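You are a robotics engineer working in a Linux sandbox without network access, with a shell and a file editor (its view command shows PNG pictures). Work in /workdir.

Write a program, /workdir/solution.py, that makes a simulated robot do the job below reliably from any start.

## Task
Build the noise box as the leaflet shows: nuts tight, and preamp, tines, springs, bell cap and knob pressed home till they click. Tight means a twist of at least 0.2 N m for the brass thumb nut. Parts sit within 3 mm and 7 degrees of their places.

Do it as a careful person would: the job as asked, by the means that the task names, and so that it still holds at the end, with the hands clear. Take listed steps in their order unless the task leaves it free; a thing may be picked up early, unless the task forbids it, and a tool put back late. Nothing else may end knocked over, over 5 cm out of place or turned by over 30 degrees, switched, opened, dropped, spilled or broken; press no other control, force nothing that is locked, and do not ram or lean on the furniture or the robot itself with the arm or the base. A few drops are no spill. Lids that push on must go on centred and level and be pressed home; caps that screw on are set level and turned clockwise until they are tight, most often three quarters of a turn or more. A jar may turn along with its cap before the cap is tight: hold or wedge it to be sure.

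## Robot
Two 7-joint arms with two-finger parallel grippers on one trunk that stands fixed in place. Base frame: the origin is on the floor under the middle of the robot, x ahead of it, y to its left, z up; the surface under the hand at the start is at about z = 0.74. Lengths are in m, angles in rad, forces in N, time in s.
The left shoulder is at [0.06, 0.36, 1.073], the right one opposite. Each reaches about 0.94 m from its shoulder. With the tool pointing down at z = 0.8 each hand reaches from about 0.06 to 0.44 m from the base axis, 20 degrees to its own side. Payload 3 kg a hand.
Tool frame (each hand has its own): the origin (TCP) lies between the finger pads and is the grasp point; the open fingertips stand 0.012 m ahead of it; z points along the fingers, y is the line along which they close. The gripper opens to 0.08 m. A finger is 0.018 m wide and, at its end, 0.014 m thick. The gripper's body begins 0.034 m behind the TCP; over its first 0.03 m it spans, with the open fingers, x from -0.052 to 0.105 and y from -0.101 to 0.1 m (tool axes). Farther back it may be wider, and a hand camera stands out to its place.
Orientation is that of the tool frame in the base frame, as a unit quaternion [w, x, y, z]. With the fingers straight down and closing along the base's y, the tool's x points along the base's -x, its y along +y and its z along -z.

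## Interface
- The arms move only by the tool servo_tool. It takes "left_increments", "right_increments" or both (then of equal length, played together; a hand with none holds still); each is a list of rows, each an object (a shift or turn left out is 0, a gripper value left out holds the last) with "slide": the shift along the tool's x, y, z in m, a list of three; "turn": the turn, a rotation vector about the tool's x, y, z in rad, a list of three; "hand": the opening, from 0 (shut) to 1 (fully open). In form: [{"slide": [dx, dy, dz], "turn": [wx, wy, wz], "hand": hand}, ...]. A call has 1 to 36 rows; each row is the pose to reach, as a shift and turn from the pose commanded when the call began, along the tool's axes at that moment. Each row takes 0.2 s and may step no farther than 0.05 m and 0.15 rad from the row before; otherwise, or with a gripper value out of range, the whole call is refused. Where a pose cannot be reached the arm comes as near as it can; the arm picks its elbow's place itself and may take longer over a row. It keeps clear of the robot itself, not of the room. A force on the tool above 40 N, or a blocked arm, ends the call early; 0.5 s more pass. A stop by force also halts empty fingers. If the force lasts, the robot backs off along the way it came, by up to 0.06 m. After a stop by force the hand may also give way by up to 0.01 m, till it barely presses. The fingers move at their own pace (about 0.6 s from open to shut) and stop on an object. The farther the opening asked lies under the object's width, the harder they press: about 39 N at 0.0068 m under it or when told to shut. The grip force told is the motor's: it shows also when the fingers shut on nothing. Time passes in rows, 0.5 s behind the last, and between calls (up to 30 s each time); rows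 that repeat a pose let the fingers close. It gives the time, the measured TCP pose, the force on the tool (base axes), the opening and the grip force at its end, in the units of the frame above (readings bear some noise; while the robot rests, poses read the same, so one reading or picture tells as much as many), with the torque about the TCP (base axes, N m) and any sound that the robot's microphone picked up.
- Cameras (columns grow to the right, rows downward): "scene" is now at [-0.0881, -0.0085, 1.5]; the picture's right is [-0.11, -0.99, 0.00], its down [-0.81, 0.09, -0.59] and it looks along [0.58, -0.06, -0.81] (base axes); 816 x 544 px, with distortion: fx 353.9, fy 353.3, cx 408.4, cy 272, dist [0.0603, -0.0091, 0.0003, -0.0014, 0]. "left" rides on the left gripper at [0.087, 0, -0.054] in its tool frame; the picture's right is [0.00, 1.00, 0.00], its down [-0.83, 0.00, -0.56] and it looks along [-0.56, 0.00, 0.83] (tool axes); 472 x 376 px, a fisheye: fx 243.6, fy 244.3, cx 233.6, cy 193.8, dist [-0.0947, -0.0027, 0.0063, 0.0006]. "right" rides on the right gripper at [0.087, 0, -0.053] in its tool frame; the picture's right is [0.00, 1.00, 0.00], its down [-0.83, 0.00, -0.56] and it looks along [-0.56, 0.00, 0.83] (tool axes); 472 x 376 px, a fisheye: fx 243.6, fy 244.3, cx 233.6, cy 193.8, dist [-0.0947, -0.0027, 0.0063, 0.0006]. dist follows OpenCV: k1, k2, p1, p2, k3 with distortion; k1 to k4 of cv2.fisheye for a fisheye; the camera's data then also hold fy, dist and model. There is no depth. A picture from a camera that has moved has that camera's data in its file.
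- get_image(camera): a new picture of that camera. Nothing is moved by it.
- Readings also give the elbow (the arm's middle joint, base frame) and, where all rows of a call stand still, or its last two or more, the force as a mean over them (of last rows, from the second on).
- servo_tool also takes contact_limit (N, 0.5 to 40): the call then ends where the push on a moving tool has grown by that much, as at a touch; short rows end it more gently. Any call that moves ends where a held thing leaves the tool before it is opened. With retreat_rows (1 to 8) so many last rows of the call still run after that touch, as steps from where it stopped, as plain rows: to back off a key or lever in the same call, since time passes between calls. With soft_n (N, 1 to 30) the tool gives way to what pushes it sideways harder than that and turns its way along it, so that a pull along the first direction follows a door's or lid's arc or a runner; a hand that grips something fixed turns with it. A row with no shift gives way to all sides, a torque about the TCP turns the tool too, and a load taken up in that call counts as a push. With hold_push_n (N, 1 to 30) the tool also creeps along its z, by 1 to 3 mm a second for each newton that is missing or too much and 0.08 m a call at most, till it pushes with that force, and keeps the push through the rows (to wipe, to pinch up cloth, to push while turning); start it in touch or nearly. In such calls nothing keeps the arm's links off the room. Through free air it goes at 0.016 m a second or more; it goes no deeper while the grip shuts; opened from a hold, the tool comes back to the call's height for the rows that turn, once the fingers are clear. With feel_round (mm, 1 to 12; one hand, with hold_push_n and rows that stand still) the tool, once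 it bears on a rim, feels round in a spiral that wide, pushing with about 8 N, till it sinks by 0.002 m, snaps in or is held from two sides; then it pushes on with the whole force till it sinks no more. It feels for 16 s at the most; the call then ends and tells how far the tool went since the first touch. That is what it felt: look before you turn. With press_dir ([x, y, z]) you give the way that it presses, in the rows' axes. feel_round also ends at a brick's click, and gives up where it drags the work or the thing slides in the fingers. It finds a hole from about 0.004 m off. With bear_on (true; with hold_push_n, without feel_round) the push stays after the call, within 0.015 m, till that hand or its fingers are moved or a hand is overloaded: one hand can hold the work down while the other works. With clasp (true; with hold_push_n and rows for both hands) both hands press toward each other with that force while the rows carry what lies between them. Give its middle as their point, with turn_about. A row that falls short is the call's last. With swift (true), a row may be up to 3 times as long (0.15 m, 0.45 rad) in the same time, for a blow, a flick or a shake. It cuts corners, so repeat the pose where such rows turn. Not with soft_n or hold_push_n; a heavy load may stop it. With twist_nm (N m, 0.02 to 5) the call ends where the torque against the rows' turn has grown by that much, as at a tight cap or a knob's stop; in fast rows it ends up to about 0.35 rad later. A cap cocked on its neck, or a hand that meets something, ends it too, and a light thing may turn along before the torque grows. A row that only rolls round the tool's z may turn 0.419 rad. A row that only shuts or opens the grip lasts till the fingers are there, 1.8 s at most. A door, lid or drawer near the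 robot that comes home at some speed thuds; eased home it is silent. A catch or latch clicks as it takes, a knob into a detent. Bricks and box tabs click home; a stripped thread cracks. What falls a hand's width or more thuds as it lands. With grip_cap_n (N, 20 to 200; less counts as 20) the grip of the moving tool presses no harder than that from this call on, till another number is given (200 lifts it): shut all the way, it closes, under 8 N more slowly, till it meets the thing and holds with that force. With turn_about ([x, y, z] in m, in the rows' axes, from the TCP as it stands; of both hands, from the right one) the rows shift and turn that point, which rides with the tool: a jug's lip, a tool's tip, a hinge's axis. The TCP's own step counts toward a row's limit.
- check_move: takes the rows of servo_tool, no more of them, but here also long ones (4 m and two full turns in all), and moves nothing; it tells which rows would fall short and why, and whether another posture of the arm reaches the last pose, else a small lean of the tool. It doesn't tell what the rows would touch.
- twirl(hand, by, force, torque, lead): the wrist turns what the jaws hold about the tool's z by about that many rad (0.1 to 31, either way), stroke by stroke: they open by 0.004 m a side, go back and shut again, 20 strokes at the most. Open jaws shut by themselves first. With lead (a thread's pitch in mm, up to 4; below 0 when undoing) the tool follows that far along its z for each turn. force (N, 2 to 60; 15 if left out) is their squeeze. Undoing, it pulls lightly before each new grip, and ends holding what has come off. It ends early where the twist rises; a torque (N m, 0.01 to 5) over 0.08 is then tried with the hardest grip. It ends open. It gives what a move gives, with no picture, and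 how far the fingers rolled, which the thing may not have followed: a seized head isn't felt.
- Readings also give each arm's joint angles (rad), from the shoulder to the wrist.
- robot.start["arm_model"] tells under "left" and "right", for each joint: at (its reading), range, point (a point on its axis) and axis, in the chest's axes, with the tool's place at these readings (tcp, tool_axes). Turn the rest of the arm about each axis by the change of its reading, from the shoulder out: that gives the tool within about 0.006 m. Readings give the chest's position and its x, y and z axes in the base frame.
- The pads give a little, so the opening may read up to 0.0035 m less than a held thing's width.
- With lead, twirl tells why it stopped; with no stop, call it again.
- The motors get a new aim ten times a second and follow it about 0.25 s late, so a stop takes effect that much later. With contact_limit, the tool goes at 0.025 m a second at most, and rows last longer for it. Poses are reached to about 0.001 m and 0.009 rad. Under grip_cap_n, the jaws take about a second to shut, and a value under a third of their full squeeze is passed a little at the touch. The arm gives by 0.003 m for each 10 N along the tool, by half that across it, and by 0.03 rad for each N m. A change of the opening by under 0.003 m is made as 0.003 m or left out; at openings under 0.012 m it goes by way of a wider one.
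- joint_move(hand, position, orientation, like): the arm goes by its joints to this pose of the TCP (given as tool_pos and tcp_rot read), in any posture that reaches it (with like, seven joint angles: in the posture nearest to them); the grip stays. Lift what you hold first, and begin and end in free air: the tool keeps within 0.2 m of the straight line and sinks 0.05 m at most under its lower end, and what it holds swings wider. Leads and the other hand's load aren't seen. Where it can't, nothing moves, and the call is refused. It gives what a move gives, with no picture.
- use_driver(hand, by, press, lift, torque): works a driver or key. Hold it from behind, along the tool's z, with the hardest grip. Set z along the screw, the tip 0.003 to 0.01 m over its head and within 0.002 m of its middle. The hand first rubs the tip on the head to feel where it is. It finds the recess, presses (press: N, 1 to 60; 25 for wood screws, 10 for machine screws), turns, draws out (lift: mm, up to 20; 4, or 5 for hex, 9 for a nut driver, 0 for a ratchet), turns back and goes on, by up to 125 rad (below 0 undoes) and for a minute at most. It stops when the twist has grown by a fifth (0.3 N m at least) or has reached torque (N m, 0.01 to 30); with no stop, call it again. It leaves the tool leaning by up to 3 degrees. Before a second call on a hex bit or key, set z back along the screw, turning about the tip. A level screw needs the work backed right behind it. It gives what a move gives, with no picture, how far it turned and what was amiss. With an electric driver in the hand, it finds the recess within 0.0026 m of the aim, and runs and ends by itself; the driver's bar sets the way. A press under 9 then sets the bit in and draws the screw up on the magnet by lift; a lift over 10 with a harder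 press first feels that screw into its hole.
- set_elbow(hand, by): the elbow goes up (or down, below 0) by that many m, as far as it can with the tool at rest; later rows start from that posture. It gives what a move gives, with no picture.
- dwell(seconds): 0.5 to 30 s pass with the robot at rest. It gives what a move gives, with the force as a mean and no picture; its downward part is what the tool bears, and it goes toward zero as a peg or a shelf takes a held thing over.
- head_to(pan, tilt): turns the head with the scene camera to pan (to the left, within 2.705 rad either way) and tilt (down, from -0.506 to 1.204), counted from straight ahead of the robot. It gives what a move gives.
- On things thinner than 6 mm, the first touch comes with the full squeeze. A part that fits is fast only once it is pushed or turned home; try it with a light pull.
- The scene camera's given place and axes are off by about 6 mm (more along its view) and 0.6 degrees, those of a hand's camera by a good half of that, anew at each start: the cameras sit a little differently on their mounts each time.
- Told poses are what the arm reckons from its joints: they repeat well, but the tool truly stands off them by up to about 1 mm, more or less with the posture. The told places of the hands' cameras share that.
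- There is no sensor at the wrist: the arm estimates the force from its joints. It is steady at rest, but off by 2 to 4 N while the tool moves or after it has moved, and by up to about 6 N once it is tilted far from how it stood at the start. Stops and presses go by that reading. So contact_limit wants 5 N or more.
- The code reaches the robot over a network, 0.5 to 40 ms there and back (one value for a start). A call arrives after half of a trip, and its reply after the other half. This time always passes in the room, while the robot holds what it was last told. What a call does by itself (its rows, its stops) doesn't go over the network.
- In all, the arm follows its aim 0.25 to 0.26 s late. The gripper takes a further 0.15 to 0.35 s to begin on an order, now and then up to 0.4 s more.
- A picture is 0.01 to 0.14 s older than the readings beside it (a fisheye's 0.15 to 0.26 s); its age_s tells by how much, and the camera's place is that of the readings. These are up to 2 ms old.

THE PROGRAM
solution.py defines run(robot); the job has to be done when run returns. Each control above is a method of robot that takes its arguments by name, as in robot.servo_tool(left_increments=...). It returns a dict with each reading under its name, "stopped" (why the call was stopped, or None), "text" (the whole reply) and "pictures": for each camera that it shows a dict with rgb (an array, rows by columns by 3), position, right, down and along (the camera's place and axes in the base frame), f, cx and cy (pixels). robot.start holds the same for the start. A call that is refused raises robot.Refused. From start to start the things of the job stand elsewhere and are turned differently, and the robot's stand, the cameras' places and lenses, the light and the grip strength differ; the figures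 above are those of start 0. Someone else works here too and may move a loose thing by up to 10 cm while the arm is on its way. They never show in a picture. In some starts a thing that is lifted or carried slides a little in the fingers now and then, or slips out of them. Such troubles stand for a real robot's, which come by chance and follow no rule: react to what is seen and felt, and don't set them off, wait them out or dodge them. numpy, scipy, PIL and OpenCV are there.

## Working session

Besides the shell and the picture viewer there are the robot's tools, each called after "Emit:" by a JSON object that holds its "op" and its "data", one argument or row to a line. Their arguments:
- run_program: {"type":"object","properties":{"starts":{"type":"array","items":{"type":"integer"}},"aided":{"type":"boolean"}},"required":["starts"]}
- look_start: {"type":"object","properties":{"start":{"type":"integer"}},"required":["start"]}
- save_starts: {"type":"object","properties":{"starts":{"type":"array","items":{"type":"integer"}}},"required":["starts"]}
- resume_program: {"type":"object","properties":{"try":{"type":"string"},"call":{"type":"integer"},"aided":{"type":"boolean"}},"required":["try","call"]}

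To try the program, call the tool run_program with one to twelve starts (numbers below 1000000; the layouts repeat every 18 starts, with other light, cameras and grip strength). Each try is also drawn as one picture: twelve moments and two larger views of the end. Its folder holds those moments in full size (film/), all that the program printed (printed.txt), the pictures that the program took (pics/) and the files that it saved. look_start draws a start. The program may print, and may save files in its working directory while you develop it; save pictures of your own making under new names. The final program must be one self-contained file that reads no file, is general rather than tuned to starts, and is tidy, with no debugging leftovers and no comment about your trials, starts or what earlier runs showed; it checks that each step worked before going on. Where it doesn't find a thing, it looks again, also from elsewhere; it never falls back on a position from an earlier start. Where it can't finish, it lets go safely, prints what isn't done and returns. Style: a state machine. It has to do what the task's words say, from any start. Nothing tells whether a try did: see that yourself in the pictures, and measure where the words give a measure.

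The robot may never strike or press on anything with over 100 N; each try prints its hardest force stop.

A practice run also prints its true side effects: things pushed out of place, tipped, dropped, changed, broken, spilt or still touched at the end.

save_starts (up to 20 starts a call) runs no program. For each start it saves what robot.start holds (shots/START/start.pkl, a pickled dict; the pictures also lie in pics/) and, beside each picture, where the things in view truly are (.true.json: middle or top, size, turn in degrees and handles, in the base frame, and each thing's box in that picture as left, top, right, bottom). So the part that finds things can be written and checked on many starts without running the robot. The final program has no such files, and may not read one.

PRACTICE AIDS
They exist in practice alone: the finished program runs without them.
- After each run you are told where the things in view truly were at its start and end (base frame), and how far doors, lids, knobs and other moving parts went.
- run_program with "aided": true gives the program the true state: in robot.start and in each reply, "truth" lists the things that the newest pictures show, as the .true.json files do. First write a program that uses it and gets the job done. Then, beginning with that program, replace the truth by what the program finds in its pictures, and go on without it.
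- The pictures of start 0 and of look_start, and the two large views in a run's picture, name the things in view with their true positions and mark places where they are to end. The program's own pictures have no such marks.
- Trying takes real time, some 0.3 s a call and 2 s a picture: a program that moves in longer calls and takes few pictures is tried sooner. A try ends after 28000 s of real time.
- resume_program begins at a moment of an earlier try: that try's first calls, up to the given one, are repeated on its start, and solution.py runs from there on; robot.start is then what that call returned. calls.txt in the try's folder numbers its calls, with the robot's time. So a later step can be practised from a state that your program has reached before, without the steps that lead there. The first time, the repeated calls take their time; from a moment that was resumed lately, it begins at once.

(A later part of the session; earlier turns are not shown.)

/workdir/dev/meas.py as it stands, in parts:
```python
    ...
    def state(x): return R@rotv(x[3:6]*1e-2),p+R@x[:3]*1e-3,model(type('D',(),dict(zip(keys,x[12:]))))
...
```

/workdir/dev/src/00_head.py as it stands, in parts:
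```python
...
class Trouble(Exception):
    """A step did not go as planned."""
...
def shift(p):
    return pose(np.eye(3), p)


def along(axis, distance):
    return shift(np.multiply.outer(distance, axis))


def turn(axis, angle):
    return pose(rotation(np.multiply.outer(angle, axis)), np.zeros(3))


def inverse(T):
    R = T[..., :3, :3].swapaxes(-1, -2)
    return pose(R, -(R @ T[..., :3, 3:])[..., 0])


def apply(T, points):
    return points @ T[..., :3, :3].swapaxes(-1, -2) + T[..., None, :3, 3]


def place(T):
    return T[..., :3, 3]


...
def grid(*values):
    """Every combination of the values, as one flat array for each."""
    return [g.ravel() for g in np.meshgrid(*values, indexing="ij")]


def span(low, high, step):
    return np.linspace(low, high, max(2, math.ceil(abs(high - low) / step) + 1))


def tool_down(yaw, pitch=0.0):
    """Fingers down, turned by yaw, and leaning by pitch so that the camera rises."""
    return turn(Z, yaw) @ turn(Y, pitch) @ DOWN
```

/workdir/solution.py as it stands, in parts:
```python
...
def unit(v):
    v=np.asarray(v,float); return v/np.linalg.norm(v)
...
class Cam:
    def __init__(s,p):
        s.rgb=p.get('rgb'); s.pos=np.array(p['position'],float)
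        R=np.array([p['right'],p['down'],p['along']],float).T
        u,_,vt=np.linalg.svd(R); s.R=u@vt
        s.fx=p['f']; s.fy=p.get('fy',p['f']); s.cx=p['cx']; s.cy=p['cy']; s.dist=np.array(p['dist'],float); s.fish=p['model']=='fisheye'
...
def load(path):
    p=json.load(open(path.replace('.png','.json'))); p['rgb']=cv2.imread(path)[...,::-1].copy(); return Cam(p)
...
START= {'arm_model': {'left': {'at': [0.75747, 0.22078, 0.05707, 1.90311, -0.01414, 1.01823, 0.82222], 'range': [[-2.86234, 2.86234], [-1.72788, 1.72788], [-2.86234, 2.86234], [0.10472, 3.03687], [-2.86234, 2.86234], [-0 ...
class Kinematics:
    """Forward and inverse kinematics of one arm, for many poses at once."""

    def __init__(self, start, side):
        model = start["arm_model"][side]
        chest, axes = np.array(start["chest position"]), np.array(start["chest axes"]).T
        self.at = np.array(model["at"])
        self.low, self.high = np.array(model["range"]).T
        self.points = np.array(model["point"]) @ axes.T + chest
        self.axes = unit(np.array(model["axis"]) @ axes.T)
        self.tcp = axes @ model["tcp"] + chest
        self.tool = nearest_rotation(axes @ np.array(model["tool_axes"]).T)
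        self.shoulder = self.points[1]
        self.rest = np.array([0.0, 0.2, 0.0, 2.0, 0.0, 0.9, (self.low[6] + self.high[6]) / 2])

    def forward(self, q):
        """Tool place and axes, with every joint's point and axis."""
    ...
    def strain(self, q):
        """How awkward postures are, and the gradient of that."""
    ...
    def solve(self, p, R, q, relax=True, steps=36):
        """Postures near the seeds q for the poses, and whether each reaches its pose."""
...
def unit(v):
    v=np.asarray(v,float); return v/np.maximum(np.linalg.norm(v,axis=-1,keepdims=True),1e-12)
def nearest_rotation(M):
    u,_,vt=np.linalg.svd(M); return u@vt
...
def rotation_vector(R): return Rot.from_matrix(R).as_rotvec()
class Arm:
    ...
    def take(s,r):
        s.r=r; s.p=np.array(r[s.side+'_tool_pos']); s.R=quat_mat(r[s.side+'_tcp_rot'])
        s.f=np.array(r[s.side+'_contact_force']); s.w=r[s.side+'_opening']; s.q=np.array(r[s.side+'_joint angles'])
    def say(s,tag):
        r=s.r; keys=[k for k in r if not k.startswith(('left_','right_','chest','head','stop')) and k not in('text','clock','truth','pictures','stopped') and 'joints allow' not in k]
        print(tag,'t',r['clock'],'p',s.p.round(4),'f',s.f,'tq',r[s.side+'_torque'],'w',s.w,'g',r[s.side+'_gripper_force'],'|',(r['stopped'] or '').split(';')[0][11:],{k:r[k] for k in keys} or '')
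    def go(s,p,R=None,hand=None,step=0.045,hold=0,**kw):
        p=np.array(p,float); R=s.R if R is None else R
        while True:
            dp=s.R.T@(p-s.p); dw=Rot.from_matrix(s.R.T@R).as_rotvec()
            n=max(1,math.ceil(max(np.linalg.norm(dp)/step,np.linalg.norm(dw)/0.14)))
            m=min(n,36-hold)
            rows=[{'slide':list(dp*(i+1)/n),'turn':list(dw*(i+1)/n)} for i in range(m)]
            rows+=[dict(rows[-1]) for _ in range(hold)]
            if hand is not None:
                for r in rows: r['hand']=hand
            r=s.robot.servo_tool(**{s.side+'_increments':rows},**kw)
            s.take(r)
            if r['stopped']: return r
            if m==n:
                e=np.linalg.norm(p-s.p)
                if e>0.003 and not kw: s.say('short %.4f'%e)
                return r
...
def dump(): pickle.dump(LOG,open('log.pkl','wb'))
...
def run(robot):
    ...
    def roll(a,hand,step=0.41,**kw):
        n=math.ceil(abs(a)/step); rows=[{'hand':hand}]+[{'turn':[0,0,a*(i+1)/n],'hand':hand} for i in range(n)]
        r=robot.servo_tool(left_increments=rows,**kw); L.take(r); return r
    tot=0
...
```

```bash
cd /workdir; cat > dev/src/20_shapes.py <<'EOF'

# --------------------------------------------------------------------------------------- shapes

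@dataclass
class Solid:
    """An upright box or cylinder in a shape's frame. Its sizes are given in millimetres."""

    half: tuple
    low: float
    high: float
    at: tuple = (0, 0)
    round: bool = False

    def __post_init__(self):
        self.centre = MM * np.array([*self.at, (self.low + self.high) / 2])
        self.size = MM * np.array([*self.half, (self.high - self.low) / 2])

    def depth(self, points):
        """How deep the points lie inside; negative outside."""
        off = np.abs(points - self.centre)
        if self.round:
            return np.minimum(self.size[0] - np.hypot(off[..., 0], off[..., 1]),
                              self.size[2] - off[..., 2])
        return (self.size - off).min(-1)

    def rim(self, step):
        """Points round the upright faces, and the outward direction at each."""
        if self.round:
            angle = np.linspace(0, math.tau, max(10, round(math.tau * self.size[0] / step)), False)
            out = np.stack([np.cos(angle), np.sin(angle), 0 * angle], 1)
            return self.centre * [1, 1, 0] + self.size[0] * out, out
        points, normals = [], []
        for out in (X, Y, -X, -Y):
            side = np.cross(Z, out)
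            length = abs(side @ self.size)
            count = max(3, round(2 * length / step))
            run = np.linspace(-length, length, 2 * count + 1)[1::2]
            points.append(self.centre * [1, 1, 0] + out * self.size + np.outer(run, side))
            normals.append(np.tile(out, (count, 1)))
        return np.vstack(points), np.vstack(normals)

    def skin(self, step):
        x, y, z = grid(span(-self.size[0], self.size[0], step),
                       span(-self.size[1], self.size[1], step), [-self.size[2], self.size[2]])
        ends = np.stack([x, y, z], 1) + self.centre
        rim = self.rim(step)[0]
        walls = [rim + z * Z for z in span(self.low * MM, self.high * MM, step)]
        return np.vstack([ends[self.depth(ends) > -1e-6]] + walls)


def cylinder(radius, low, high, at=(0, 0)):
    return Solid((radius, radius), low, high, at, True)


class Shape:
    """Solids for clearance and sight, and sample points on the edges that show in pictures."""

    def __init__(self, solids, step, colours=()):
        self.solids, self.step, self.colours = solids, step * MM, colours
        self.cloud = np.vstack([solid.skin(1.4 * MM) for solid in solids])
        self.hull = np.vstack([solid.skin(4 * MM) for solid in solids])
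        self.centre = (self.cloud.min(0) + self.cloud.max(0)) / 2
        self.radius = gap(self.cloud, self.centre).max()
        self.sharp, self.limbs = np.zeros((0, 17)), np.zeros((0, 6))

    def add(self, *columns):
        """Edge samples: point, tangent, way out, the two faces that meet, colour and shade."""
        count = len(columns[0])
        block = np.hstack([np.broadcast_to(np.atleast_1d(c), (count, np.atleast_1d(c).shape[-1]))
                           for c in columns])
        self.sharp = np.vstack([self.sharp, block])

    def outline(self, solid, colour=-1, top=True, bottom=True, step=None):
        """Adds the edges and limbs of a solid."""
        step = step * MM if step else self.step
        rim, out = solid.rim(step)
        for shown, height, face in ((top, solid.high, Z), (bottom, solid.low, -Z)):
            if shown:
                self.add(rim + height * MM * Z, np.cross(Z, out), out + face, out, face, colour, 0)
        heights = span(solid.low * MM, solid.high * MM, step / 2)[1:-1:2]
        for height in heights:
            if solid.round:
                limbs = [[*solid.centre[:2], height, solid.size[0], side, colour] for side in (-1, 1)]
                self.limbs = np.vstack([self.limbs, limbs])
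            else:
                out = np.array([X + Y, X - Y, Y - X, -X - Y])
                corners = solid.centre * [1, 1, 0] + out * solid.size + height * Z
                self.add(corners, Z, out, out * X, out * Y, colour, 0)
        return self

    def mark(self, solid, shade=0, face=Z, colour=-1, step=None):
        """Adds the rim of a hole or patch; shade is 1 if it is lighter inside and -1 if darker."""
        rim, out = solid.rim(step * MM if step else self.step)
        self.add(rim + solid.high * MM * Z, np.cross(Z, out), out, face, face, colour, shade)
        return self

    def edges(self, eye):
        """For each eye: points, ways across the edges, which show, and which are outline."""
        point, tangent, out, first, second = (self.sharp[:, k:k + 3] for k in range(0, 15, 3))
        sight = unit(eye[:, None] - point)
        facing = [(sight * face).sum(-1) > 0.03 for face in (first, second)]
        across = unit(np.cross(tangent, sight))
        across *= np.sign((across * out).sum(-1))[..., None]
        centre, radius, side = self.limbs[:, :3], self.limbs[:, 3:4], self.limbs[:, 4:5]
        toward = (eye[:, None] - centre) * [1, 1, 0]
        cosine = np.minimum(radius / (np.linalg.norm(toward, axis=-1, keepdims=True) + 1e-9), 1)
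        toward = unit(toward)
        aside = cosine * toward + side * np.sqrt(1 - cosine ** 2) * np.cross(Z, toward)
        seen = cosine[..., 0] < 0.5
        return (np.concatenate([point + 0 * sight, centre + radius * aside], 1),
                np.concatenate([across, aside], 1),
                np.concatenate([facing[0] | facing[1], seen], 1),
                np.concatenate([facing[0] ^ facing[1], seen], 1))

    @property
    def paints(self):
        return np.concatenate([self.sharp[:, 15], self.limbs[:, 5]]).astype(int)

    @property
    def shades(self):
        return np.concatenate([self.sharp[:, 16], 0 * self.limbs[:, 5]])

    def depth(self, points):
        return np.max([solid.depth(points) for solid in self.solids], 0)


STUDS = [(-103, -53), (-103, 53), (103, -53), (103, 53)]
PEGS = [(-48, 48), (0, 48), (48, 48)]
HOLES = [(-65 + 26 * k, 10) for k in range(6)]
POST, SHAFT = (-42, -38), (48, -40)
PREAMP_FRAME, PUCK_FRAME, BATTERY_FRAME = (-58, 0), (0, 8), (58, 14)
FLOOR, RIM, DECK = 10.0, 40.0, 45.0
TINES = {"red": 115, "orange": 105, "yellow": 95, "green": 85, "blue": 75, "purple": 65}


def case_shape():
    """The case: x to the right, y away from the robot, z up from its underside."""
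    outside = Solid((118, 68), 0, RIM)
    frames = [(Solid((18.4, 25.3), FLOOR, 15, PREAMP_FRAME), Solid((15.6, 22.7), FLOOR, 15, PREAMP_FRAME)),
              (cylinder(22.4, FLOOR, 15, PUCK_FRAME), cylinder(18.6, FLOOR, 15, PUCK_FRAME)),
              (Solid((29.1, 16.4), FLOOR, 15, BATTERY_FRAME), Solid((26.1, 13.7), FLOOR, 15, BATTERY_FRAME))]
    pins = [cylinder(2.8, RIM, 62, at) for at in STUDS] + [cylinder(2.9, 46, 56, SHAFT)]
    walls = [Solid((118, 4), 0, RIM, (0, y)) for y in (-64, 64)]
    walls += [Solid((4, 68), 0, RIM, (x, 0)) for x in (-114, 114)]
    walls += [Solid((7.5, 7.5), 0, RIM, at) for at in STUDS]
    shape = Shape([Solid((118, 68), 0, FLOOR), cylinder(11, FLOOR, 38, SHAFT), cylinder(4.7, 38, 46, SHAFT)]
                  + walls + pins + [outer for outer, _ in frames], 12, ("walnut",))
    shape.outline(outside, 0)
    for outer, inner in frames:
        shape.mark(outer, 1, step=7).mark(inner, -1, step=7)
    for pin in pins:
        shape.outline(pin, bottom=False, step=3)
    return shape


def board_shape():
    """The soundboard in the axes of the case, z up from its top face."""
    plate, bridge = Solid((118, 68), -5, 0), Solid((80, 9), 0, 18, (0, 10))
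    post = [cylinder(6, 0, 24, POST), cylinder(2.8, 24, 37, POST)]
    pegs = [cylinder(3, 1.5, 11.5, at) for at in PEGS]
    washers = [cylinder(9.5, 0, 1.5, at) for at in PEGS]
    shape = Shape([plate, bridge] + post + pegs + washers, 12, ("wood", "walnut"))
    shape.outline(plate, 0, bottom=False).outline(bridge, 1, step=9)
    shape.outline(post[0], step=5).outline(post[1], bottom=False, step=4)
    for washer in washers:
        shape.mark(washer, step=5)
    for x, y in HOLES:
        shape.mark(cylinder(2.9, 0, 18, (x, y)), -1).mark(cylinder(4.8, -1, 0, (x, -5.5)))
    return shape


def nut_shape():
    disc, boss = cylinder(12.5, 4, 14), cylinder(8, 0, 4)
    shape = Shape([disc, boss], 2.5, ("brass",)).outline(disc, 0).outline(boss, 0, top=False, step=4)
    return shape.mark(cylinder(3.1, 0, 14), -1).mark(cylinder(3.1, -1, 0), -1, -Z)


def plain_shape(radius, height, colour):
    """A knob or cap: closed on top, with a bore underneath."""
    body = cylinder(radius, 0, height)
    return Shape([body], radius / 5, (colour,)).outline(body, 0).mark(cylinder(3, -1, 0), -1, -Z)


def bell_shape():
    body = cylinder(23.9, 0, 18)
    return Shape([body], 4, ("copper",)).outline(body, 0).mark(cylinder(3.4, 0, 18), -1, step=1.5)


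def puck_shape():
    body = cylinder(18, 0, 24)
    return Shape([body], 3.5, ("teal",)).outline(body, 0).mark(cylinder(13, 0, 24), 1)


def battery_shape():
    body = Solid((24, 13), 0, 17)
    return Shape([body], 4, ("black",)).outline(body, 0).mark(Solid((18, 9), 0, 17), 1)


def preamp_shape():
    body = Solid((15, 22), 0, 19)
    return Shape([body], 4, ("green",)).outline(body, 0)


def spring_shape():
    base, coil = cylinder(10, 0, 14), cylinder(8.7, 14, 59)
    shape = Shape([base, coil], 2.5, ("black", "steel"))
    return shape.outline(base, 0).outline(coil, 1, bottom=False, step=4)


def tine_shape(colour):
    foot, collar, rod = cylinder(2.5, 0, 15), cylinder(7.5, 15, 40), cylinder(2.5, 40, TINES[colour])
    shape = Shape([foot, collar, rod], 2.5, (colour, "brass")).outline(collar, 0)
    return shape.outline(rod, 1, bottom=False, step=5).outline(foot, 1, top=False, bottom=False, step=4)

EOF
cat > dev/src/30_view.py <<'EOF'

# ------------------------------------------------------------------------------------- pictures

EYE = MM * np.array([87.0, 0.0, -54.0])


def finger_corners(opening):
    """Boxes round the parts of the two fingers, as corners in the tool frame."""
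    inner = opening / 2 / MM
    sections = [(12, 9, inner, inner + 14), (-7, 9, inner, inner + 14),
                (-22, 10.5, inner + 3, inner + 27), (-34, 10.5, inner + 3, inner + 27)]
    rings = [MM * np.array([[x, y, z] for x in (-half, half) for y in (near, far)])
             for z, half, near, far in sections]
    return [np.vstack(pair) * [1, side, 1] for pair in zip(rings, rings[1:]) for side in (-1, 1)]


class Mount:
    """How a camera truly sits, as seen from where it is said to sit."""

    def __init__(self):
        self.offset = np.eye(4)


class View:
    """One picture with its camera model and the mask of the pixels that show the room."""

    def __init__(self, picture, mount, tool=None, opening=0.0):
        axes = np.array([picture["right"], picture["down"], picture["along"]]).T
        self.told, self.mount, self.tool = pose(nearest_rotation(axes), picture["position"]), mount, tool
        self.focal = np.array([picture["f"], picture.get("fy", picture["f"])])
        self.middle = np.array([picture["cx"], picture["cy"]])
        self.dist, self.fisheye = picture["dist"], picture["model"] == "fisheye"
        self.image = cv2.GaussianBlur(np.asarray(picture["rgb"], np.float32), (0, 0), 0.6)
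        self.mask = np.ones(self.image.shape[:2], np.float32)
        self.maps = {}
        if tool is not None:
            self.mask_gripper(opening)

    @property
    def pose(self):
        return self.told @ self.mount.offset

    def mask_gripper(self, opening):
        v, u = np.indices(self.mask.shape)
        off = np.stack([u, v], -1) - self.middle
        self.mask[np.linalg.norm(off / self.focal, axis=-1) > 0.92] = 0
        x, y = grid([22, 200], span(-105, 105, 10))
        body = MM * np.stack([22 + 0 * x, y, np.where(x > 22, -70, -33)], 1)
        edge = self.project(apply(self.tool, body[x == 22]))
        self.mask[v > np.interp(u, *edge[np.argsort(edge[:, 0])].T) - 6] = 0
        for corners in finger_corners(opening):
            outline = cv2.convexHull(self.project(apply(self.tool, corners)).round().astype(np.int32))
            cv2.fillConvexPoly(self.mask, outline, 0)
        self.mask = cv2.erode(self.mask, np.ones((5, 5)), borderValue=0)

    def pixels(self, points):
        """Pixels of points that are given in the camera's frame."""
        x, y, z = np.moveaxis(points, -1, 0)
        k = self.dist
        if self.fisheye:
            r = np.hypot(x, y) + 1e-9
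            angle = np.arctan2(r, z)
            s = angle * angle
            scale = angle * (1 + s * (k[0] + s * (k[1] + s * (k[2] + s * k[3])))) / r
            u, v = x * scale, y * scale
        else:
            x, y = (np.clip(c / np.maximum(z, MM), -1.6, 1.6) for c in (x, y))
            s = x * x + y * y
            scale = 1 + s * (k[0] + s * (k[1] + s * k[4]))
            u = x * scale + 2 * k[2] * x * y + k[3] * (s + 2 * x * x)
            v = y * scale + 2 * k[3] * x * y + k[2] * (s + 2 * y * y)
        return np.stack([u, v], -1) * self.focal + self.middle

    def project(self, points):
        return self.pixels(apply(inverse(self.pose), points))

    def shows(self, points):
        return sample(self.mask, self.project(points)[None])[0] > 0.99


def sample(image, pixels, method=cv2.INTER_LINEAR):
    return cv2.remap(image, pixels.astype(np.float32), None, method)

EOF
python3 - <<'EOF'
import re
p='/workdir/dev/src/30_view.py'; s=open(p).read()
s=s.replace('''        x, y = grid([22, 200], span(-105, 105, 10))
        body = MM * np.stack([22 + 0 * x, y, np.where(x > 22, -70, -33)], 1)
        edge = self.project(apply(self.tool, body[x == 22]))
''','''        edge = self.project(apply(self.tool, MM * np.array([[22, y, -33] for y in span(-105, 105, 10)])))
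''')
open(p,'w').write(s)
EOF
cat > dev/src/50_terrain.py <<'EOF'

# ---------------------------------------------------------------------------------------- world

@dataclass
class Body:
    shape: Shape
    pose: np.ndarray

    @property
    def centre(self):
        return apply(self.pose, self.shape.centre[None])[0]


@dataclass
class Bench:
    """The table: the mat as a pose with half sizes, and where the leaflet stands behind it."""

    mat: np.ndarray
    half: np.ndarray
    leaflet: float

    MAT_THICKNESS, LEAFLET_SLOPE, LEAFLET_HEIGHT, SIDE_ROOM = 9 * MM, 3.6, 0.31, 0.22

    def inside(self, points):
        """How far the points lie within the mat's edge."""
        return (self.half - np.abs(apply(inverse(self.mat), points)[..., :2])).min(-1)

    def ground(self, points):
        return self.mat[2, 3] - self.MAT_THICKNESS * (self.inside(points) < 0)

    def height(self, points):
        """The ground with the leaflet, and with walls where the room is not known to be free."""
        rise = np.clip((points[..., 0] - self.leaflet) * self.LEAFLET_SLOPE, 0, self.LEAFLET_HEIGHT)
        walled = np.abs(points[..., 1] - self.mat[1, 3]) > self.half[1] + self.SIDE_ROOM
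        walled &= (points[..., 1] < 0) | (points[..., 0] > self.leaflet)
        return self.ground(points) + rise + 2.0 * (walled | (points[..., 0] > self.leaflet + 0.25))


class Terrain:
    """A height map of the bench and of the bodies on it, widened by margins on demand."""

    CELL, COARSE, CORNER, SIZE = 2 * MM, 4, np.array([-0.1, -1.0]), (640, 920)

    def __init__(self, bench, bodies):
        cells = np.moveaxis(np.indices(self.SIZE), 0, -1)
        self.points = np.dstack([self.CORNER + (cells + 0.5) * self.CELL, np.zeros(self.SIZE)])
        self.height = bench.height(self.points).astype(np.float32)
        for body in bodies:
            cloud = apply(body.pose, body.shape.cloud)
            cloud = cloud[np.argsort(cloud[:, 2])]
            cell = self.cells(cloud)
            self.height[cell] = np.maximum(self.height[cell], cloud[:, 2])
        self.widened = {0: self.height}

    def cells(self, points, step=1):
        index = ((points[..., :2] - self.CORNER) / self.CELL).astype(int)
        return tuple(np.clip(index[..., k], 0, self.SIZE[k] - 1) // step for k in (0, 1))

    def above(self, points, margin):
        """Heights of the points over the highest thing within margin millimetres of each."""
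        step = self.COARSE if margin > 12 else 1
        if margin not in self.widened:
            height = self.height.reshape(self.SIZE[0] // step, step, -1, step).max((1, 3))
            reach = round(margin * MM / self.CELL / step)
            disc = np.hypot(*(np.indices((2 * reach + 1,) * 2) - reach)) < reach + 0.45
            self.widened[margin] = cv2.dilate(height, disc.astype(np.uint8))
        return points[..., 2] - self.widened[margin][self.cells(points, step)]

    def in_sight(self, eyes, target, start):
        """Whether nothing stands between each eye and the target, from start away from it."""
        steps = np.arange(start, 0.15, 3 * MM)
        rays = target + unit(eyes - target)[:, None] * steps[:, None]
        return self.above(rays, 4).min(1) > 0


def slab(x, y, z, step):
    """Points on the faces of a box that is given by its ranges in millimetres."""
    ranges = (x, y, z)
    points = np.stack(grid(*(span(low, high, step) for low, high in ranges)), 1)
    on_face = np.any([np.isin(points[:, k], ranges[k]) for k in range(3)], 0)
    return MM * points[on_face & ((points[:, 2] > z[0]) | (z[1] - z[0] < 12))]


def finger_points(opening):
    inner = opening / 2 / MM
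    finger = np.vstack([slab((-9, 9), (inner, inner + 14), (-8, 12), 4.6),
                        slab((-10, 10), (inner + 3, inner + 21), (-20, -13), 7),
                        slab((-10, 10), (inner + 3, inner + 27), (-32, -21), 8)])
    return np.vstack([finger, finger * [1, -1, 1]])


PALM = np.vstack([slab((-22, 22), (-101, 101), (-44, -34), 8), slab((-32, 32), (-101, 101), (-100, -46), 11),
                  slab((-52, -25), (-21, 21), (-80, -47), 8), slab((30, 68), (-14, 14), (-80, -56), 10),
                  slab((68, 110), (-24, 24), (-90, -45), 9)]
                 + [cylinder(52, -150, -100).skin(17 * MM)])
HAND_HULL = np.vstack([slab((-32, 32), (-101, 101), (-100, -34), 30), slab((-52, 110), (-24, 24), (-90, -45), 30),
                       slab((-9, 9), (-54, 54), (-20, 12), 24)])

EOF
cat > dev/src/60_arm.py <<'EOF'

# ----------------------------------------------------------------------------------------- arms

class Arm:
    """One arm: its readings, its camera, and moves that keep clear of the terrain."""

    OPEN = 0.08

    def __init__(self, robot, side):
        self.robot, self.side, self.mount = robot, side, Mount()
        self.kinematics = Kinematics(robot.start, side)
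        outward = 1 if side == "left" else -1
        self.parking = np.array([0.4 * outward, -0.75, 0, 2.2, 0, 1.2, self.kinematics.rest[6]])
        self.other, self.load = None, np.zeros((0, 3))
        self.read(robot.start)

    def read(self, reply):
        w, x, y, z = reply[f"{self.side}_tcp_rot"]
        self.tool = pose(Rotation.from_quat([x, y, z, w]).as_matrix(), reply[f"{self.side}_tool_pos"])
        self.q = np.array(reply[f"{self.side}_joint angles"])
        self.force = np.array(reply[f"{self.side}_contact_force"])
        self.opening = reply[f"{self.side}_opening"]
        self.stopped = reply.get("stopped") or ""
        self.heard = str(reply.get("heard") or "")
        self.short = any("out of reach" in key for key in reply)

    def look(self):
        picture = self.robot.get_image(camera=self.side)["pictures"][self.side]
        return View(picture, self.mount, self.tool, self.opening)

    def play(self, rows, **options):
        self.read(self.robot.servo_tool(**{f"{self.side}_increments": rows}, **options))

    def rows_to(self, goal, step):
        change = inverse(self.tool) @ goal
        slide, twist = place(change), rotation_vector(change[:3, :3])
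        count = max(1, math.ceil(max(gap(slide, 0) / step, gap(twist, 0) / 0.14)))
        return [{"slide": (slide * k / count).tolist(), "turn": (twist * k / count).tolist()}
                for k in range(1, count + 1)]

    def slide(self, goal, step=0.045, opening=None, **options):
        """Moves the tool in a straight line; tells whether it got there without a stop."""
        while True:
            rows = self.rows_to(goal, step)
            if opening is not None:
                rows = [dict(row, hand=min(1.0, opening / self.OPEN)) for row in rows]
            self.play(rows[:36], **options)
            if self.stopped or self.short or len(rows) <= 36:
                return not self.stopped and not self.short

    def go(self, goal, **options):
        if not self.slide(goal, **options) and (self.stopped or gap(place(self.tool), place(goal)) > 0.01):
            raise Trouble(self.stopped or f"the {self.side} arm falls short")

    def rise(self, height, **options):
        self.go(along(Z, height) @ self.tool, **options)

    def grip(self, opening, **options):
        self.play([{"hand": min(1.0, opening / self.OPEN)}], **options)

    def swing(self, q):
        """Goes to a posture by the joints; tells whether the robot agreed to."""
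        goal = self.kinematics.forward(q[None])[0][0]
        x, y, z, w = Rotation.from_matrix(goal[:3, :3]).as_quat().tolist()
        try:
            self.read(self.robot.joint_move(hand=self.side, position=place(goal).tolist(),
                                            orientation=[w, x, y, z], like=q.tolist()))
        except self.robot.Refused:
            return False
        if self.stopped:
            raise Trouble(self.stopped)
        return True

    @property
    def parked(self):
        return np.abs(self.q - self.parking)[:6].max() < 0.35

    def room(self, q, terrain, other):
        """The least gap between the arm's links and the robot or the terrain."""
        balls = self.kinematics.balls(q)
        room = self.kinematics.room(balls, self.other.kinematics.balls(other[None]))
        return np.minimum(room, (terrain.above(balls[:, 6:12], 72) - 0.075).min(1))

    def postures(self, goals, terrain, lift=0.07):
        """The best posture for each goal that also allows a lift, and its cost."""
        kinematics, count = self.kinematics, len(goals)
        seeds = np.vstack([kinematics.seeds(goals, swivel) for swivel in (0.0, 0.8, -0.8)])
        goals = np.tile(goals, (3, 1, 1))
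        q, reached = kinematics.solve(goals, seeds)
        high, lifted = kinematics.solve(along(Z, lift) @ goals, q, False, 5)
        room = np.minimum(*(self.room(k, terrain, self.other.parking) for k in (q, high)))
        cost = np.maximum(kinematics.strain(q)[0], kinematics.strain(high)[0])
        cost += 20 * np.maximum(0.03 - room, 0)
        cost = np.where(reached & lifted & (room > 0), cost, np.inf).reshape(3, count)
        best = cost.argmin(0)
        return q.reshape(3, count, 7)[best, np.arange(count)], cost.min(0)

    def effort(self, q):
        """What it costs to get to the postures from where the arms are."""
        return 0.04 * np.abs(q - self.q).max(-1) + (0.0 if self.other.parked else 0.15)

    def way_is_clear(self, postures, terrain):
        path = np.vstack([np.linspace(a, b, 4 + int(np.abs(b - a).max() / 0.1))
                          for a, b in zip(postures, postures[1:])])
        points = apply(self.kinematics.forward(path)[0], np.vstack([HAND_HULL, self.load]))
        return terrain.above(points, 24).min() > 0.015 and self.room(path, terrain, self.other.q).min() > -0.01

    def raised(self, q, height):
        """The posture with the tool that much higher, or None."""
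        goal = along(Z, height) @ self.kinematics.forward(q[None])[0]
        q, reached = self.kinematics.solve(goal, q[None], False, 10)
        return q[0] if reached[0] else None

    def routes(self, goal, q):
        """Ways to a posture over ever greater heights: the rise at first, and postures to pass."""
        start, end = self.tool[2, 3], goal[2, 3]
        stations = [[], [self.kinematics.rest - [0, 0.35, 0, 0, 0, -0.1, 0]], [self.parking]]
        for station in stations:
            for level in min(start, end) + np.array([0, 0.03, 0.06, 0.09, 0.13, 0.17, 0.22, 0.28]):
                rise = max(level - start, 0)
                ends = self.raised(self.q, rise), self.raised(q, max(level - end, 0))
                if all(posture is not None for posture in ends):
                    yield rise, [ends[0], *station, ends[1]]

    def travel(self, goal, q, terrain, opening=None, descend=True):
        """Brings the tool to the goal, or only over it, by a way that is clear."""
        if q is not self.parking:
            self.other.park(terrain)
        for rise, postures in self.routes(goal, q):
            if self.way_is_clear(postures, terrain):
                if rise > 5 * MM:
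                    self.rise(rise)
                if not all(self.swing(posture) for posture in postures[1:]):
                    break
                if descend and self.tool[2, 3] - goal[2, 3] > 5 * MM:
                    self.go(goal, opening=opening)
                if opening is not None and abs(self.opening - opening) > 3 * MM:
                    self.grip(opening)
                return
        raise Trouble(f"the {self.side} arm finds no way")

    def park(self, terrain):
        if not self.parked:
            self.travel(self.kinematics.forward(self.parking[None])[0][0], self.parking, terrain)

EOF
cat > dev/d1.py <<'EOF'
import pickle
LOG=[]
def shot(arm,tag):
    r=arm.robot.get_image(camera=arm.side); LOG.append(dict(tag=tag,side=arm.side,picture=r['pictures'][arm.side],tool=arm.tool,opening=arm.opening,q=arm.q,truth=r.get('truth')))
def aimed(target,yaw,pitch,roll,dist,angle=30*DEG,side=0.0):
    R=turn(Z,yaw)@turn(X,roll)@tool_down(0.0,pitch)
    off=EYE+dist*np.array([-math.sin(angle),0,math.cos(angle)])+side*Y
    return shift(target)@R@shift(-off)
def run(robot):
  try:
    arms={s:Arm(robot,s) for s in ('left','right')}; L,R=arms.values(); L.other,R.other=R,L
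    truth=robot.start['truth']; red=np.array([t for t in truth if t['name']=='red tine'][0]['centre'])
    cp=np.array([red[0]-0.067,red[1]+0.29,0.749]); CT=shift(cp)@turn(Z,-89.1*DEG)
    bench=Bench(shift(cp+[-0.048,0,0]),np.array([0.16,0.40]),cp[0]+0.2)
    bodies=[Body(case_shape(),CT),Body(Shape([Solid((16,125),0,120)],5),shift([red[0],red[1]+0.02,0.749]))]
    for t in truth:
        c=np.array(t['centre']); h=t['foot_top_z'][1]-0.74
        if 'tine' in t['name']: continue
        s=Solid((118,68),0,h*1e3) if 'board' in t['name'] else cylinder(max(t['size'][:2])*600,0,h*1e3)
        bodies.append(Body(Shape([s],5),shift([c[0],c[1],0.74])@turn(Z,t['yaw']*DEG)))
    ter=Terrain(bench,bodies)
    def best(cands,arms_,extra=0,second=None):
        out=[]
        for a in arms_:
            q,c=a.postures(cands,ter,0.02); c=c+extra+a.effort(q)
            for T in (cands,) if second is None else (cands,cands@second): c=np.where(ter.above(apply(T,HAND_HULL),16).min(1)>0.015,c,np.inf)
            i=np.argmin(c); out.append((c[i],a,cands[i],q[i]))
        return min(out,key=lambda o:o[0])
    def visit(tag,cands,arms_,extra=0,second=None):
        c,a,T,q=best(cands,arms_,extra,second)
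        if not np.isfinite(c): print('no pose',tag); return
        try:
            a.travel(T,q,ter); shot(a,tag); e=abs(a.q-q).max()
            if e>0.3: print(tag,'posture off',e.round(2))
            if second is not None: a.go(T@second); shot(a,tag)
        except Trouble as e: print(tag,'trouble',e)
    yaws=np.arange(12)*30*DEG
    for a,ys in ((L,(0.36,0.22,0.07)),(R,(-0.42,-0.26,-0.09))):
        for k,y in enumerate(ys):
            yaw,pitch=grid(np.array([0,-20,20,-45,45,180])*DEG,np.array([20,30])*DEG)
            eye=place(bench.mat)+[0.03+0.05*(-1)**k,y,0.31]
            visit('survey',shift(eye)@tool_down(yaw,pitch)@shift(-EYE),[a],0.2*abs(np.sin(yaw)))
        for yaw,pitch,roll,d in ((0,0.35,0,0.24),(0,-0.1,0,0.2),(1.3,0.45,0,0.21),(-1.3,0.0,0,0.2),(0,0.3,0.45*(1 if a is L else -1),0.2)):
            dy,dp=grid(np.array([0,0.3,-0.3,math.pi]),np.array([0,0.15,-0.15]))
            visit('calib',aimed(cp+[0,0,0.02],yaw+dy,pitch+dp,roll,d),[a],abs(np.sin(dy))+abs(dp))
    for t in sorted(truth,key=lambda t:t['centre'][1]):
        if t['name'] in ('orange tine','green tine','blue tine','purple tine'): continue
        big='board' in t['name']; b=0.07 if not big else 0.06
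        yaw,pitch=grid(yaws,np.array([0,15,30,-15])*DEG)
        c=np.concatenate([aimed(np.array(t['centre']),yaw,pitch,0.0,d+0.06*big,side=b) for d in (0.18,0.22)])
        visit(t['name'],c,[L,R],np.concatenate([abs(pitch-0.15),abs(pitch-0.15)+0.2]),along(Y,2*b))
    yaw,pitch=grid(np.array([0,0.2,-0.2]),np.array([0.9,0.75,1.0]))
    visit('leaflet',aimed(cp+[0.27,0.05,0.21],yaw,pitch,0.0,0.2),[L,R],abs(yaw)+abs(pitch-0.9))
    for a in (L,R): a.park(ter)
    r=robot.get_image(camera='scene'); LOG.append(dict(tag='parked',side='scene',picture=r['pictures']['scene'],truth=r.get('truth')))
    LOG.append(dict(tag='start',side='scene',picture=robot.start['pictures']['scene'],truth=truth))
  finally: pickle.dump(LOG,open('log.pkl','wb'))
EOF
cat dev/src/00* dev/src/10* dev/src/20* dev/src/30* dev/src/50* dev/src/60* dev/d1.py > solution.py
cat > dev/fake.py <<'EOF'
# kinematic stand-in for the robot: catches coding errors before a real try
import pickle,sys,time
import numpy as np
class Fake:
    class Refused(Exception): pass
    def __init__(s,S,n):
        s.S=S; s.start=pickle.load(open(f'/workdir/shots/{n}/start.pkl','rb')); s.state=dict(s.start); s.n=0
        import json,glob
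        tr={}
        for f in sorted(glob.glob(f'/workdir/shots/{n}/pics/*.true.json')):
            j=json.load(open(f)); j=j if isinstance(j,list) else next(v for v in j.values() if isinstance(v,list))
            for t in j: tr[(t['name'],tuple(t['centre']))]=t
        s.start['truth']=list(tr.values()); s.K={k:S['Kinematics'](s.start,k) for k in ('left','right')}
    def put(s,side,q):
        from scipy.spatial.transform import Rotation
        T=s.K[side].forward(np.array([q]))[0][0]; x,y,z,w=Rotation.from_matrix(T[:3,:3]).as_quat(); s.n+=1
        s.state.update({side+'_tool_pos':list(T[:3,3]),side+'_tcp_rot':[w,x,y,z],side+'_joint angles':list(q),'stopped':None}); return dict(s.state)
    def joint_move(s,hand,position,orientation,like): return s.put(hand,like)
    def get_image(s,camera): return dict(pictures={camera:s.start['pictures'][camera]})
    def servo_tool(s,**kw):
        side='left' if 'left_increments' in kw else 'right'; r=kw[side+'_increments'][-1]; S=s.S; q=np.array([s.state[side+'_joint angles']])
        T=s.K[side].forward(q)[0]@S['pose'](S['rotation'](r.get('turn',[0,0,0])),r.get('slide',[0,0,0]))
        if 'hand' in r: s.state[side+'_opening']=r['hand']*0.08
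        return s.put(side,s.K[side].solve(T,q,False)[0][0])
if __name__=='__main__':
    S={'__name__':'sol'}; import types; sys.modules['sol']=types.ModuleType('sol'); exec(compile(open('/workdir/solution.py').read(),'/workdir/solution.py','exec'),S)
    for n in sys.argv[1:]:
        t=time.time(); f=Fake(S,n); S['run'](f); print('start',n,'moves',f.n,'%.1fs'%(time.time()-t))
EOF
cd tmp && python3 ../dev/fake.py 0 1 4 5 2>&1 | tail -30
```

```text
no pose leaflet
start 0 moves 55 4.3s
no pose coil spring
no pose leaflet
start 1 moves 53 4.0s
no pose leaflet
start 4 moves 58 3.8s
no pose leaflet
start 5 moves 56 3.9s
```

```bash
cd /workdir && ls -la . dev dev/src && wc -l dev/src/* dev/*.py
```

```text
.:
total 72
drwxr-xr-x  8 agent agent  4096 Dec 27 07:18 .
drwxr-xr-x 22 root  root   4096 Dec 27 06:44 ..
drwxr-xr-x  3 agent agent  4096 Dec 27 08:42 dev
drwxr-xr-x  2 agent agent  4096 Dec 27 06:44 pics
drwxr-xr-x 20 agent agent  4096 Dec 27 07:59 runs
drwxr-xr-x 20 agent agent  4096 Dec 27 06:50 shots
-rw-r--r--  1 agent agent 36214 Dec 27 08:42 solution.py
drwxr-xr-x  3 agent agent  4096 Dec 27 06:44 start0
drwxr-xr-x  2 agent agent  4096 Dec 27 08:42 tmp

dev:
total 84
drwxr-xr-x 3 agent agent 4096 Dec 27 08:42 .
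drwxr-xr-x 8 agent agent 4096 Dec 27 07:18 ..
-rw-r--r-- 1 agent agent 2772 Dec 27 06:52 base.py
-rw-r--r-- 1 agent agent 3714 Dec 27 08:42 d1.py
-rw-r--r-- 1 agent agent 1913 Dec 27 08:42 fake.py
-rw-r--r-- 1 agent agent 3551 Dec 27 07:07 kin.py
-rw-r--r-- 1 agent agent 5722 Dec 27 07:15 meas.py
-rw-r--r-- 1 agent agent 3350 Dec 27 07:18 mv.py
drwxr-xr-x 2 agent agent 4096 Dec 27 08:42 src
-rw-r--r-- 1 agent agent 1726 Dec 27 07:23 start0.py
-rw-r--r-- 1 agent agent 1150 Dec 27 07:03 tools.py
-rw-r--r-- 1 agent agent  530 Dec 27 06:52 x1.py
-rw-r--r-- 1 agent agent 1579 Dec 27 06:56 x2.py
-rw-r--r-- 1 agent agent 1982 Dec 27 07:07 x3.py
-rw-r--r-- 1 agent agent 2401 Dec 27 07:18 x4.py
-rw-r--r-- 1 agent agent 2088 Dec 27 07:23 x5.py
-rw-r--r-- 1 agent agent 1375 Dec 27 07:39 x6.py
-rw-r--r-- 1 agent agent 1786 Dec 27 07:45 x7.py
-rw-r--r-- 1 agent agent  774 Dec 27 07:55 x8.py
-rw-r--r-- 1 agent agent 3976 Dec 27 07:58 x9.py

dev/src:
total 52
drwxr-xr-x 2 agent agent 4096 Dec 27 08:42 .
drwxr-xr-x 3 agent agent 4096 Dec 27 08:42 ..
-rw-r--r-- 1 agent agent 2564 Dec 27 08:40 00_head.py
-rw-r--r-- 1 agent agent 5167 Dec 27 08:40 10_kin.py
-rw-r--r-- 1 agent agent 9728 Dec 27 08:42 20_shapes.py
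-rw-r--r-- 1 agent agent 3511 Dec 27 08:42 30_view.py
-rw-r--r-- 1 agent agent 4401 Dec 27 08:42 50_terrain.py
-rw-r--r-- 1 agent agent 7129 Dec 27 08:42 60_arm.py
  103 dev/src/00_head.py
   96 dev/src/10_kin.py
  214 dev/src/20_shapes.py
   81 dev/src/30_view.py
   98 dev/src/50_terrain.py
  145 dev/src/60_arm.py
   58 dev/base.py
   57 dev/d1.py
   28 dev/fake.py
   68 dev/kin.py
   91 dev/meas.py
   54 dev/mv.py
    1 dev/start0.py
   19 dev/tools.py
   13 dev/x1.py
   35 dev/x2.py
   30 dev/x3.py
   37 dev/x4.py
   30 dev/x5.py
   21 dev/x6.py
   30 dev/x7.py
   16 dev/x8.py
   67 dev/x9.py
 1392 total
```

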